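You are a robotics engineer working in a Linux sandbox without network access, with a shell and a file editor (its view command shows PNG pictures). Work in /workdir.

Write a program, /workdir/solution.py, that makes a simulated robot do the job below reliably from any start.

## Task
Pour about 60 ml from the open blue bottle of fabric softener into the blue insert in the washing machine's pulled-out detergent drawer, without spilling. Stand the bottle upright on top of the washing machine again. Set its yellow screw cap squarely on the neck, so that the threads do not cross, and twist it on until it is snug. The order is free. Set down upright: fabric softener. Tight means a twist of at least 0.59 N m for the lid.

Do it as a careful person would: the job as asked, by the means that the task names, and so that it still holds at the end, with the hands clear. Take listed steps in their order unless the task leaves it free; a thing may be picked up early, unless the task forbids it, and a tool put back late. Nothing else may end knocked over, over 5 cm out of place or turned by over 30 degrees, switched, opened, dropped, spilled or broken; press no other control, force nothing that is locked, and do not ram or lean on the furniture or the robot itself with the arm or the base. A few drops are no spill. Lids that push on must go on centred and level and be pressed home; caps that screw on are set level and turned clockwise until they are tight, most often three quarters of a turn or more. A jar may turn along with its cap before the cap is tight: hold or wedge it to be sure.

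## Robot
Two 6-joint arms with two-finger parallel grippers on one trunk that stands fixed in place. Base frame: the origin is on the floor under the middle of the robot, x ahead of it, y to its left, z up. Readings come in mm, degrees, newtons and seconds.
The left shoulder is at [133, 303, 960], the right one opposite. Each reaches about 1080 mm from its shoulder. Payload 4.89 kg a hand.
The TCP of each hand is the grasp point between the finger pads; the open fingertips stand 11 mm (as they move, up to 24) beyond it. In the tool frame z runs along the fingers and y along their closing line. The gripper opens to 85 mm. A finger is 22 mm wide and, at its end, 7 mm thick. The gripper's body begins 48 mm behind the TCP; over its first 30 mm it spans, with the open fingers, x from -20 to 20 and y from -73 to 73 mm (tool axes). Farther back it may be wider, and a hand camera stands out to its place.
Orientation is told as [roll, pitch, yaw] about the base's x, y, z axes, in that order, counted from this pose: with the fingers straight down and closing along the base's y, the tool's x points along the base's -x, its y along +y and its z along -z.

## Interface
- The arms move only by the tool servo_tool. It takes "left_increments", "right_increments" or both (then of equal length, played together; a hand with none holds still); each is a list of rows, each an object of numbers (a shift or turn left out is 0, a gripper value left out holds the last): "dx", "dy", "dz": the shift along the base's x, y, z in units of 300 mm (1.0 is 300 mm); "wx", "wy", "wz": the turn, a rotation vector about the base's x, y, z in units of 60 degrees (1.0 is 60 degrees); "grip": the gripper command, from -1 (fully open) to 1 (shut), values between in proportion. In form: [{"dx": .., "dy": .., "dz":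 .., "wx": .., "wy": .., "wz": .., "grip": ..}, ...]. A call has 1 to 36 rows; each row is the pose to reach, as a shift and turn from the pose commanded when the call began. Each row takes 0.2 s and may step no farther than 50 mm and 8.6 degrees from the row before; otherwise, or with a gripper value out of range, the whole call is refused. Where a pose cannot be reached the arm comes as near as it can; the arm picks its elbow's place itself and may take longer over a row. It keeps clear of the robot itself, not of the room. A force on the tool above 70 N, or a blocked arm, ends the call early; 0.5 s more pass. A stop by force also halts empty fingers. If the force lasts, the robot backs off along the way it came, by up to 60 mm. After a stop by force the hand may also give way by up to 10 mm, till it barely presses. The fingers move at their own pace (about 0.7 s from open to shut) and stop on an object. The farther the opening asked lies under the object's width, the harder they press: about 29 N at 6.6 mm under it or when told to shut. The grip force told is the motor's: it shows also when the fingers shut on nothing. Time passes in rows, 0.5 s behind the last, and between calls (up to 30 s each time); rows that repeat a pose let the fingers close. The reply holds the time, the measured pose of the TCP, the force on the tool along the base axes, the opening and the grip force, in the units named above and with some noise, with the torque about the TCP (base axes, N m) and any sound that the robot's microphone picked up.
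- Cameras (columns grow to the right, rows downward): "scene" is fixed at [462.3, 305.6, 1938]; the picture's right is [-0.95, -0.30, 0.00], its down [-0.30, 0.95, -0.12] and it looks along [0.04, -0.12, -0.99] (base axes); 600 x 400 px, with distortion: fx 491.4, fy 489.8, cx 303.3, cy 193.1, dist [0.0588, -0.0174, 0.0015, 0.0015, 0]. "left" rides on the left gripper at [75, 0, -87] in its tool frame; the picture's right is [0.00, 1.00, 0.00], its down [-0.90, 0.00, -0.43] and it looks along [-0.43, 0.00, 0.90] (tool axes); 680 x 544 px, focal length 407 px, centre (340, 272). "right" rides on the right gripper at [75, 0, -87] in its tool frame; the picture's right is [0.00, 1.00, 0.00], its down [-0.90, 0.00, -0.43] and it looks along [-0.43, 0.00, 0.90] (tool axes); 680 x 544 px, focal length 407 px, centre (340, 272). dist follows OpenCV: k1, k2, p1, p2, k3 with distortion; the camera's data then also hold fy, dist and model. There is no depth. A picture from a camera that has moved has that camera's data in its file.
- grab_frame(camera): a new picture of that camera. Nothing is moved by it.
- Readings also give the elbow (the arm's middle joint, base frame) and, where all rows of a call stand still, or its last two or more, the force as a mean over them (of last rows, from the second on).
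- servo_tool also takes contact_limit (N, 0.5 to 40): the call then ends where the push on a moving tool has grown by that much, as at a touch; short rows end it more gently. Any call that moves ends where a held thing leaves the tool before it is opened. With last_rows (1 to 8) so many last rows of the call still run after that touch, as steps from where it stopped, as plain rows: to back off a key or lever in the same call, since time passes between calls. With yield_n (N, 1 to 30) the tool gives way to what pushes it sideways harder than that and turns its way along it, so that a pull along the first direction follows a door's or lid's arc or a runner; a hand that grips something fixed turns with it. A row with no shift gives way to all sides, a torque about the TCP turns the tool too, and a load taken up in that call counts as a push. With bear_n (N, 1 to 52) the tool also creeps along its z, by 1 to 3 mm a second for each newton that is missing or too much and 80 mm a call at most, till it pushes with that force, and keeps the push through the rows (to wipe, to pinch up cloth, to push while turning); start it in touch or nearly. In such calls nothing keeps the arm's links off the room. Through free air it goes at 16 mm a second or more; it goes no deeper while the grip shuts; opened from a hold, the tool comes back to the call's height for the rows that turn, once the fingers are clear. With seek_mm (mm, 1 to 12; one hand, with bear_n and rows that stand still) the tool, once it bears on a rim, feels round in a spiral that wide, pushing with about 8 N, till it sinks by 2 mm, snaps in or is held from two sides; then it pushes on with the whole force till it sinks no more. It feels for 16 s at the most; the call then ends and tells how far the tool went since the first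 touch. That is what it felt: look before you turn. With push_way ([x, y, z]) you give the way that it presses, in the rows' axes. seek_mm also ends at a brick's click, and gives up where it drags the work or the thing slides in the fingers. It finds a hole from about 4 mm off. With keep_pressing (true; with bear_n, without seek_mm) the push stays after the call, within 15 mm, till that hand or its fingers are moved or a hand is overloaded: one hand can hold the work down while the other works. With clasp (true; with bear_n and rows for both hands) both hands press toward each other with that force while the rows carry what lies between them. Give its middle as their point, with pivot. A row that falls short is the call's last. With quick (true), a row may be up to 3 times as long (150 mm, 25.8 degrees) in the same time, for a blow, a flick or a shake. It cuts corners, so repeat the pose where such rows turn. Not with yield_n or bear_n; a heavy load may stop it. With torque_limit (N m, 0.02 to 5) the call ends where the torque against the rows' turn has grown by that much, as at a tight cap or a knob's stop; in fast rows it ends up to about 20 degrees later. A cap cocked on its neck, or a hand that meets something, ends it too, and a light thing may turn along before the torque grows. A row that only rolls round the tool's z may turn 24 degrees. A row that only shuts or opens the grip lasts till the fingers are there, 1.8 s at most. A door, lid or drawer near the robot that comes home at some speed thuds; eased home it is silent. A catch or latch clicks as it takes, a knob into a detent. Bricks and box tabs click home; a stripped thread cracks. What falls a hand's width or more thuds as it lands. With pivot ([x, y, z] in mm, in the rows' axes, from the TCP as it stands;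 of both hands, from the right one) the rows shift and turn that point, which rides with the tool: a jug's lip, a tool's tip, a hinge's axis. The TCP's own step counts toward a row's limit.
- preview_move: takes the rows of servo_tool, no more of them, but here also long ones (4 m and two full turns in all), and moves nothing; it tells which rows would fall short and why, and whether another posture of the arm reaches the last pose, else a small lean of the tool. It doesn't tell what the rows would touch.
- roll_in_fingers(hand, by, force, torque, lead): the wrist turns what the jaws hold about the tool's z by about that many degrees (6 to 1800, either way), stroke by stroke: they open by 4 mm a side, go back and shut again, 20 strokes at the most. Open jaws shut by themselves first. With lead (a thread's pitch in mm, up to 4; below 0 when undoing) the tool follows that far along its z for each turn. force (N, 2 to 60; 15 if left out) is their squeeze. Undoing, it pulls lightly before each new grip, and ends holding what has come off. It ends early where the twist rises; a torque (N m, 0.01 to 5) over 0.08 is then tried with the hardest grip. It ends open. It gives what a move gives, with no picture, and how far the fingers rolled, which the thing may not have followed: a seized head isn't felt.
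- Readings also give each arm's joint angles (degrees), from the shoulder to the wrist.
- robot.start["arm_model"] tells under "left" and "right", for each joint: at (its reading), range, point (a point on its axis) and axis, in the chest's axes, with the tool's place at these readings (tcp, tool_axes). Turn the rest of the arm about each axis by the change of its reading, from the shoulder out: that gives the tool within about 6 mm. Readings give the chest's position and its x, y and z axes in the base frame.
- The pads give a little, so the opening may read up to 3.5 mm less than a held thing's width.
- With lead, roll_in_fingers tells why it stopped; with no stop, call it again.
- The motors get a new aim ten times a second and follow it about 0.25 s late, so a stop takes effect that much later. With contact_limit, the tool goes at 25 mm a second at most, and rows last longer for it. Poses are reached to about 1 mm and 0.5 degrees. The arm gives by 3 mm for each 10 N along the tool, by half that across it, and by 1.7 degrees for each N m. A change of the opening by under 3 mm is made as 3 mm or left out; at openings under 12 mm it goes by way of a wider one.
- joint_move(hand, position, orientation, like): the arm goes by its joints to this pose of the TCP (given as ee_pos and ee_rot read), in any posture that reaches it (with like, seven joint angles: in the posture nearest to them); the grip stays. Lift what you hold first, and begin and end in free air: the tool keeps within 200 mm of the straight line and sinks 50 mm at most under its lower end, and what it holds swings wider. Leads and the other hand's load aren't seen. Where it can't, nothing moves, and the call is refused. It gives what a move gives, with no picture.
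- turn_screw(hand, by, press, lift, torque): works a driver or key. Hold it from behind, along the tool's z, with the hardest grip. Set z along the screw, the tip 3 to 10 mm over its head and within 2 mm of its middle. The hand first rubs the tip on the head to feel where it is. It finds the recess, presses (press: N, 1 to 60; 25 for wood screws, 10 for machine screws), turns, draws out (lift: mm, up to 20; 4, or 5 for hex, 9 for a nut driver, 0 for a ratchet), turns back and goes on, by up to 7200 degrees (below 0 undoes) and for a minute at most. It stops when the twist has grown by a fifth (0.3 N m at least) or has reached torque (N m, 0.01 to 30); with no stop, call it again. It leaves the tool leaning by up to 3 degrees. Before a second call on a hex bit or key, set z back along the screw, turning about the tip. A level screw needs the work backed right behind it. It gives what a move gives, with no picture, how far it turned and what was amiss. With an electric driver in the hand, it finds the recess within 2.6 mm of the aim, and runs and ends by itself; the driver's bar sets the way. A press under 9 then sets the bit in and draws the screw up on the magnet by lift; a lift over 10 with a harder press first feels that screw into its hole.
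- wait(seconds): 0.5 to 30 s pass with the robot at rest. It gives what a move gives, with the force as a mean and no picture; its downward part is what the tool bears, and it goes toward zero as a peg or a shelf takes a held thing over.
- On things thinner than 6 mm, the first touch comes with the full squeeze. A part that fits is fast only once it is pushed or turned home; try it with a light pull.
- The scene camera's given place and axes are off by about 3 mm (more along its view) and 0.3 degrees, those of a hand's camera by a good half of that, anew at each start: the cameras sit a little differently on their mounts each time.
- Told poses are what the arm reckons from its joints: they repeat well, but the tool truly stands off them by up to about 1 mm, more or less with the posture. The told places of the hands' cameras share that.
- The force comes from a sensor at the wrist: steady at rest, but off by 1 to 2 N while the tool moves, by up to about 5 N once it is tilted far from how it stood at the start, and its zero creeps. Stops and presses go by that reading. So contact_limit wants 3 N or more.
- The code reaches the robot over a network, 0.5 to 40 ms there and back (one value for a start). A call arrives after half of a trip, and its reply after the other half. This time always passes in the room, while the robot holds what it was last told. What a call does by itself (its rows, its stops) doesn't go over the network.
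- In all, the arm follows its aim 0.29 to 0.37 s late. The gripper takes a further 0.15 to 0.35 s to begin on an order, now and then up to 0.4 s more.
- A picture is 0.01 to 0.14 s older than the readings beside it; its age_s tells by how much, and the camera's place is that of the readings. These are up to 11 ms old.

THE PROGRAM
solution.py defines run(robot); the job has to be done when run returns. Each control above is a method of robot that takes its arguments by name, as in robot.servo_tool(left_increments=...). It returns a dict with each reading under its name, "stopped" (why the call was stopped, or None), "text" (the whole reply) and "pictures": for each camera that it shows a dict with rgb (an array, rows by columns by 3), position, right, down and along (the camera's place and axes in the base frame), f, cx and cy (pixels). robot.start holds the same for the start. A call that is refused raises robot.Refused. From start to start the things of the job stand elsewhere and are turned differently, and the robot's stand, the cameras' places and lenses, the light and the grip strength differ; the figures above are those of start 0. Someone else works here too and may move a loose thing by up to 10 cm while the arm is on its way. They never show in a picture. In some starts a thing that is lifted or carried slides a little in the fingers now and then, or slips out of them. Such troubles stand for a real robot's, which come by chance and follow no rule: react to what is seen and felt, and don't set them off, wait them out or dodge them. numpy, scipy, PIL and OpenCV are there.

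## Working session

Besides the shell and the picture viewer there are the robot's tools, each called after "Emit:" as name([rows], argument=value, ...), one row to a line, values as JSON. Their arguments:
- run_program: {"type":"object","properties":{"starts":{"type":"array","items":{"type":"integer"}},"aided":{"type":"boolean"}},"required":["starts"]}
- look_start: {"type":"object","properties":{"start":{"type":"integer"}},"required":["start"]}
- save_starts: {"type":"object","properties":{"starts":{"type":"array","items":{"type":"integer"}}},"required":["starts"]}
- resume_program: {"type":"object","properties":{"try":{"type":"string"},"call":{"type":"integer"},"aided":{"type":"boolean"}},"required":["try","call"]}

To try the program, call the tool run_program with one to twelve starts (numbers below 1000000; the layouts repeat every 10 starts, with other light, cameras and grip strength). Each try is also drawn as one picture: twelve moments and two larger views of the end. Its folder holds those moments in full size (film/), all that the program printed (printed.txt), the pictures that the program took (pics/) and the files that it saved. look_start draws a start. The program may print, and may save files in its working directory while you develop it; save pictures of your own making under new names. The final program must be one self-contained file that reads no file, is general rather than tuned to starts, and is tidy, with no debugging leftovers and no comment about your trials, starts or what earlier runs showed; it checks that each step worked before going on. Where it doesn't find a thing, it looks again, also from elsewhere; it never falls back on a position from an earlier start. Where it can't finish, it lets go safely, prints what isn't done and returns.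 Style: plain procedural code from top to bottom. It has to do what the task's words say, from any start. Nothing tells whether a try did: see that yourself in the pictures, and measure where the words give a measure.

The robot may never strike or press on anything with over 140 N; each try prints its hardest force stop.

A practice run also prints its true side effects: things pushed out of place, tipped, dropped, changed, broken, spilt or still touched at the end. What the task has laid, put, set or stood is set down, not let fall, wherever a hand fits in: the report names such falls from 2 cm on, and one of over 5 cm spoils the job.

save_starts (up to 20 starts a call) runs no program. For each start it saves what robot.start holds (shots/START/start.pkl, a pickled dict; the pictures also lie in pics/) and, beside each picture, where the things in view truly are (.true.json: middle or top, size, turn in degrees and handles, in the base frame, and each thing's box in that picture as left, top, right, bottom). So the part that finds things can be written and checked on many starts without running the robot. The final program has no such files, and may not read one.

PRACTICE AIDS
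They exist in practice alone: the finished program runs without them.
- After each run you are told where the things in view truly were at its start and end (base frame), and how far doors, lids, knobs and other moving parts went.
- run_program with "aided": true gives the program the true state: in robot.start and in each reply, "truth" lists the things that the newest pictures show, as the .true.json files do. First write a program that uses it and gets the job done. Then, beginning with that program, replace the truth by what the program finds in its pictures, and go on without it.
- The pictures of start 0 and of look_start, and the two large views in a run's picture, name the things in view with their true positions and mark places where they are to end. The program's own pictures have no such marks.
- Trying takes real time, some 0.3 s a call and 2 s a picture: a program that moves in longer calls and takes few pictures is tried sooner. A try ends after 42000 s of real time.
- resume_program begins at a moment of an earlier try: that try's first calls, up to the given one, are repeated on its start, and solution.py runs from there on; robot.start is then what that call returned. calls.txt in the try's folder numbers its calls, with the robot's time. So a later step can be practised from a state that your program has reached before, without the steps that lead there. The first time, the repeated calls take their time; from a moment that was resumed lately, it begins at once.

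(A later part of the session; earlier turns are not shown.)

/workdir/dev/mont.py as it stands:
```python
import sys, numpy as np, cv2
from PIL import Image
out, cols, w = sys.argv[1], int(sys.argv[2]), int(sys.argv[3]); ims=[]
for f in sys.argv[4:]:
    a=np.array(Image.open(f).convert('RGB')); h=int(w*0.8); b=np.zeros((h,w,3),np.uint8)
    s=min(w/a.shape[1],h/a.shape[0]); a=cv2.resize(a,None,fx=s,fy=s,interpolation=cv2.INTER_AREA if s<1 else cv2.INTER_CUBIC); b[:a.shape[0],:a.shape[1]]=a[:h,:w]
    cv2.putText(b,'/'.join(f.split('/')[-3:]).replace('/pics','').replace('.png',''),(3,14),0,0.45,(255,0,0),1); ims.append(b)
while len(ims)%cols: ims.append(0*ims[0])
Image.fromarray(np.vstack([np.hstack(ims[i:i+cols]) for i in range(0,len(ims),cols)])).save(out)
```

View /tmp/end.png

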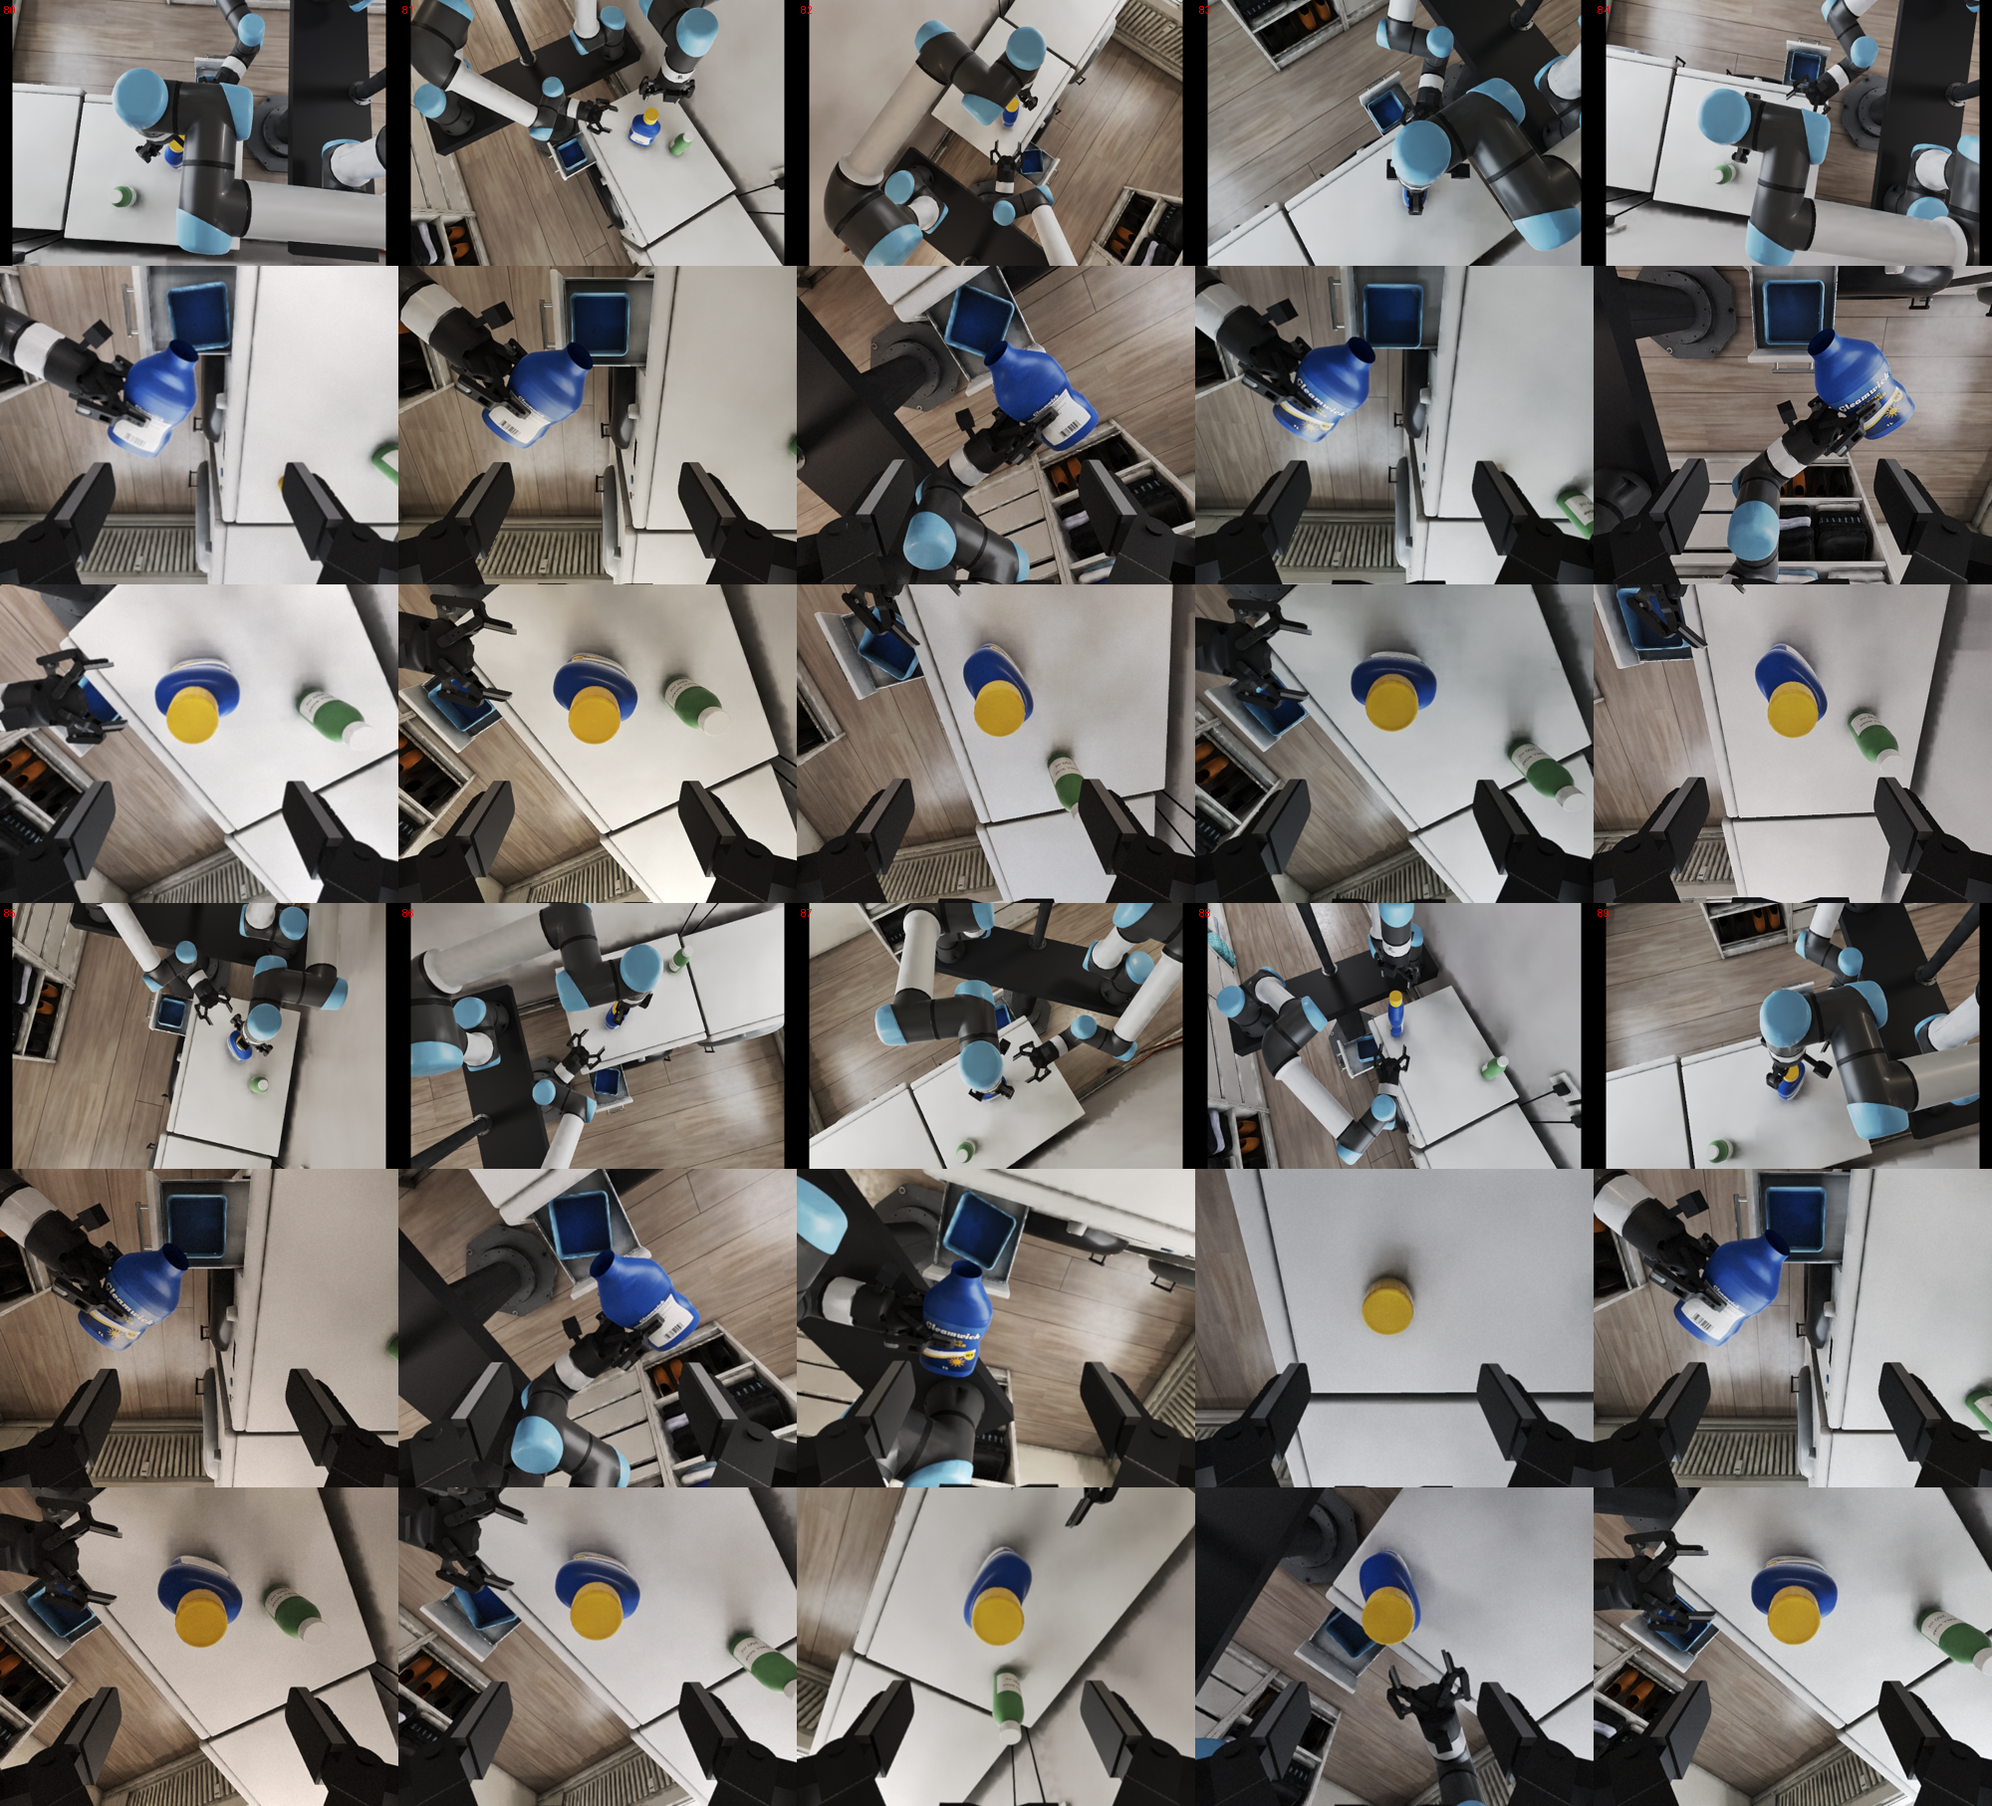

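```bash
cd /workdir && python dev/mont.py /tmp/a.png 4 500 runs/049_start83/pics/{208,210,215,218,221,225,228,243}_left.png runs/048_start88/pics/{071,127,144,249}_left.png
python - <<'E'
import ast,builtins,symtable
s=open('/workdir/solution.py').read(); top=symtable.symtable(s,'s','exec')
defined={x.get_name() for x in top.get_symbols() if x.is_assigned() or x.is_imported() or x.is_namespace()}
used=set()
def walk(t):
    for x in t.get_symbols():
        if x.is_referenced() and (x.is_global() or t is top): used.add(x.get_name())
    for c in t.get_children(): walk(c)
walk(top)
print('undefined',used-defined-set(dir(builtins))); print('unused',defined-used)
E
tail -45 runs/049_start83/calls.txt | tr '\n' ';'
```

```text
undefined set()
unused {'run'}
163 259.3 s servo_tool;164 260.5 s servo_tool;165 261.7 s servo_tool;166 263.0 s servo_tool;167 264.0 s servo_tool;168 266.2 s servo_tool;169 269.7 s servo_tool;170 269.7 s grab_frame;171 273.2 s servo_tool;172 273.3 s grab_frame;173 276.2 s servo_tool;174 278.4 s servo_tool;175 280.6 s servo_tool;176 280.6 s grab_frame;177 284.4 s servo_tool;178 284.4 s grab_frame;179 287.0 s servo_tool;180 287.8 s servo_tool;181 292.1 s servo_tool;182 292.1 s grab_frame;183 309.0 s servo_tool;184 309.0 s grab_frame;185 311.6 s servo_tool;186 312.6 s servo_tool;187 312.6 s grab_frame;188 315.2 s servo_tool;189 316.1 s servo_tool;190 320.4 s servo_tool;191 320.4 s grab_frame;192 333.0 s servo_tool;193 333.0 s grab_frame;194 362.5 s roll_in_fingers;195 364.6 s servo_tool;196 365.9 s servo_tool;197 367.1 s servo_tool;198 368.4 s servo_tool;199 369.7 s servo_tool;200 371.0 s servo_tool;201 372.2 s servo_tool;202 373.5 s servo_tool;203 375.0 s servo_tool;204 377.2 s servo_tool;205 378.7 s servo_tool;206 381.0 s servo_tool;207 381.0 s grab_frame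;
```

View /tmp/a.png

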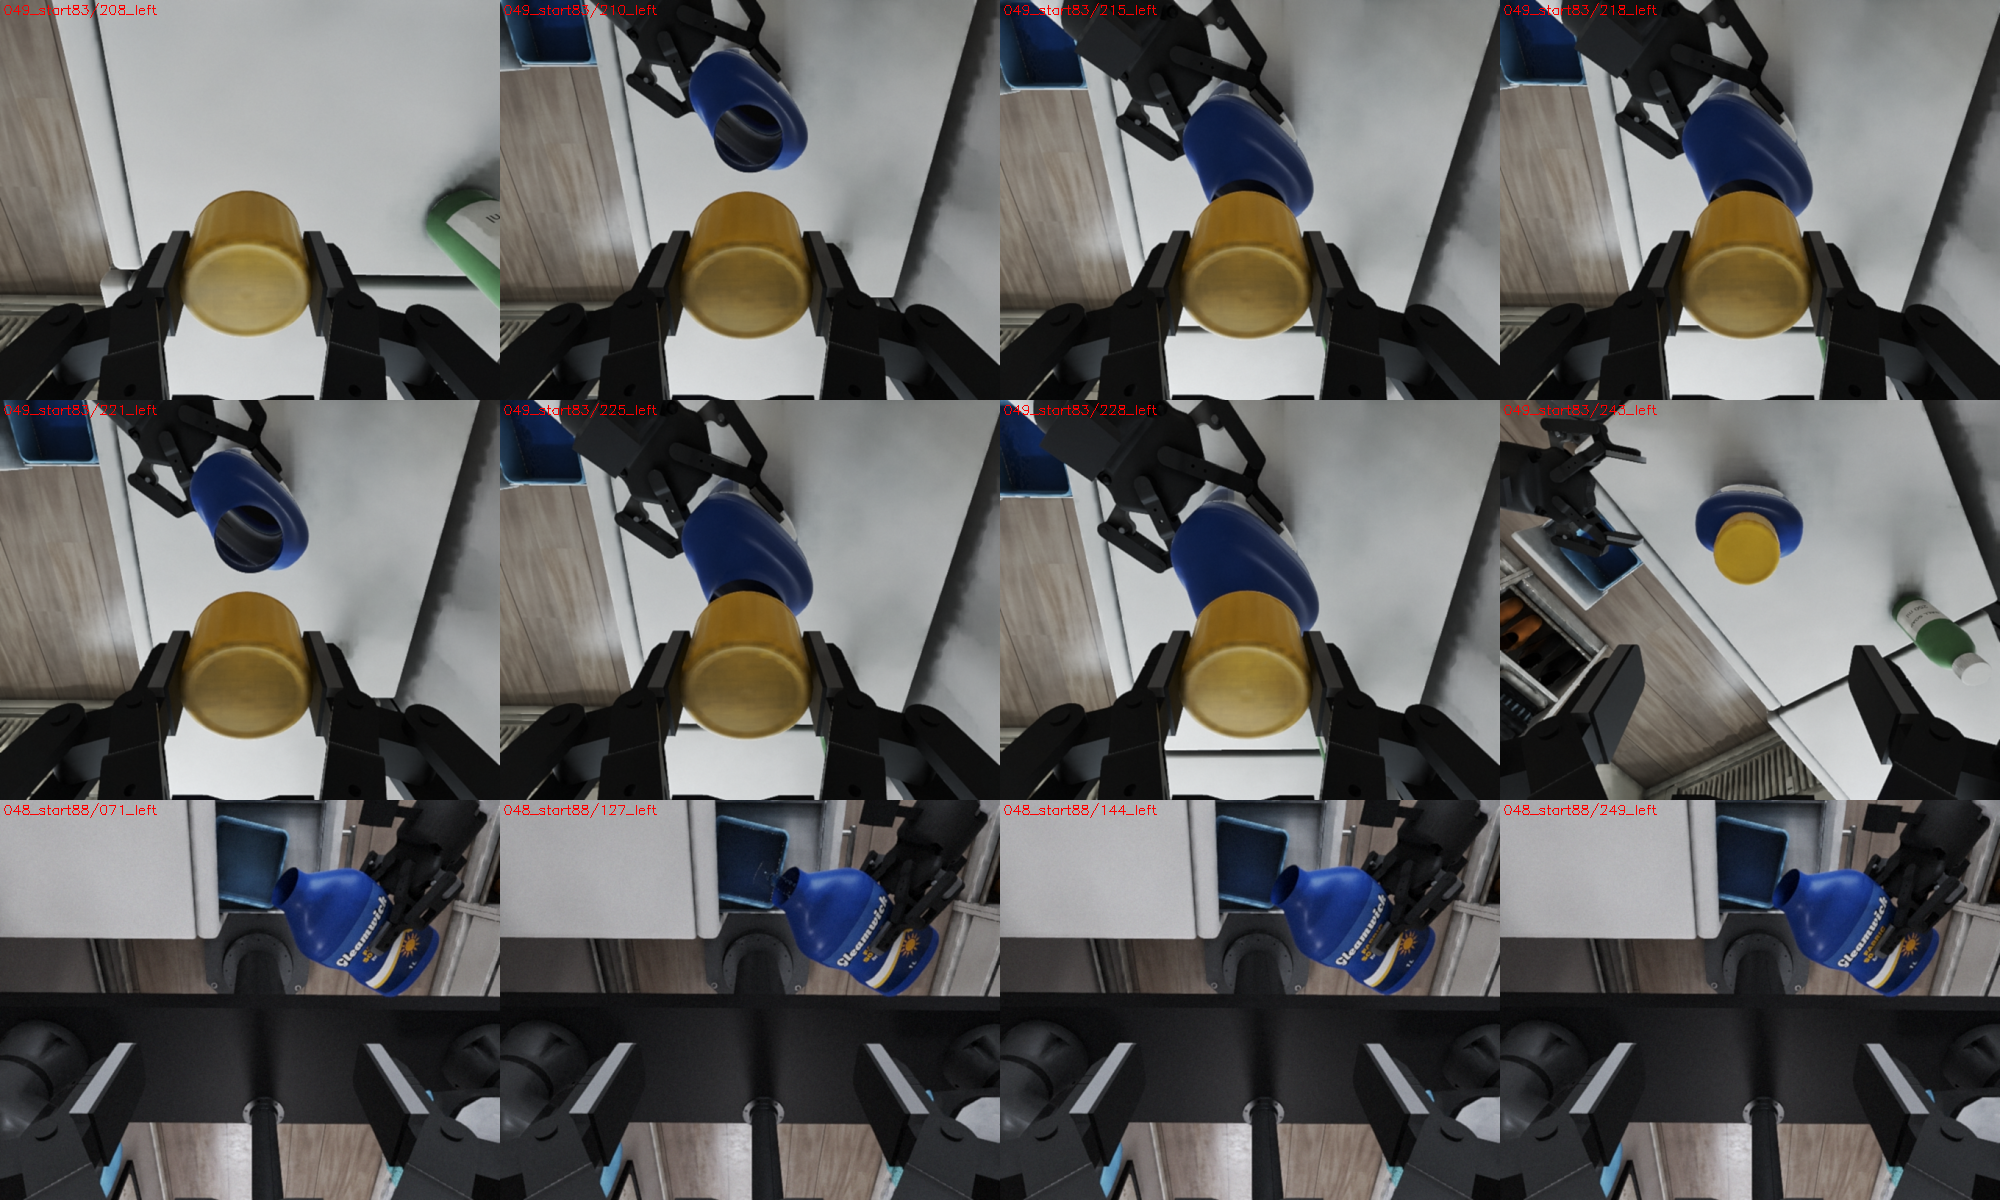

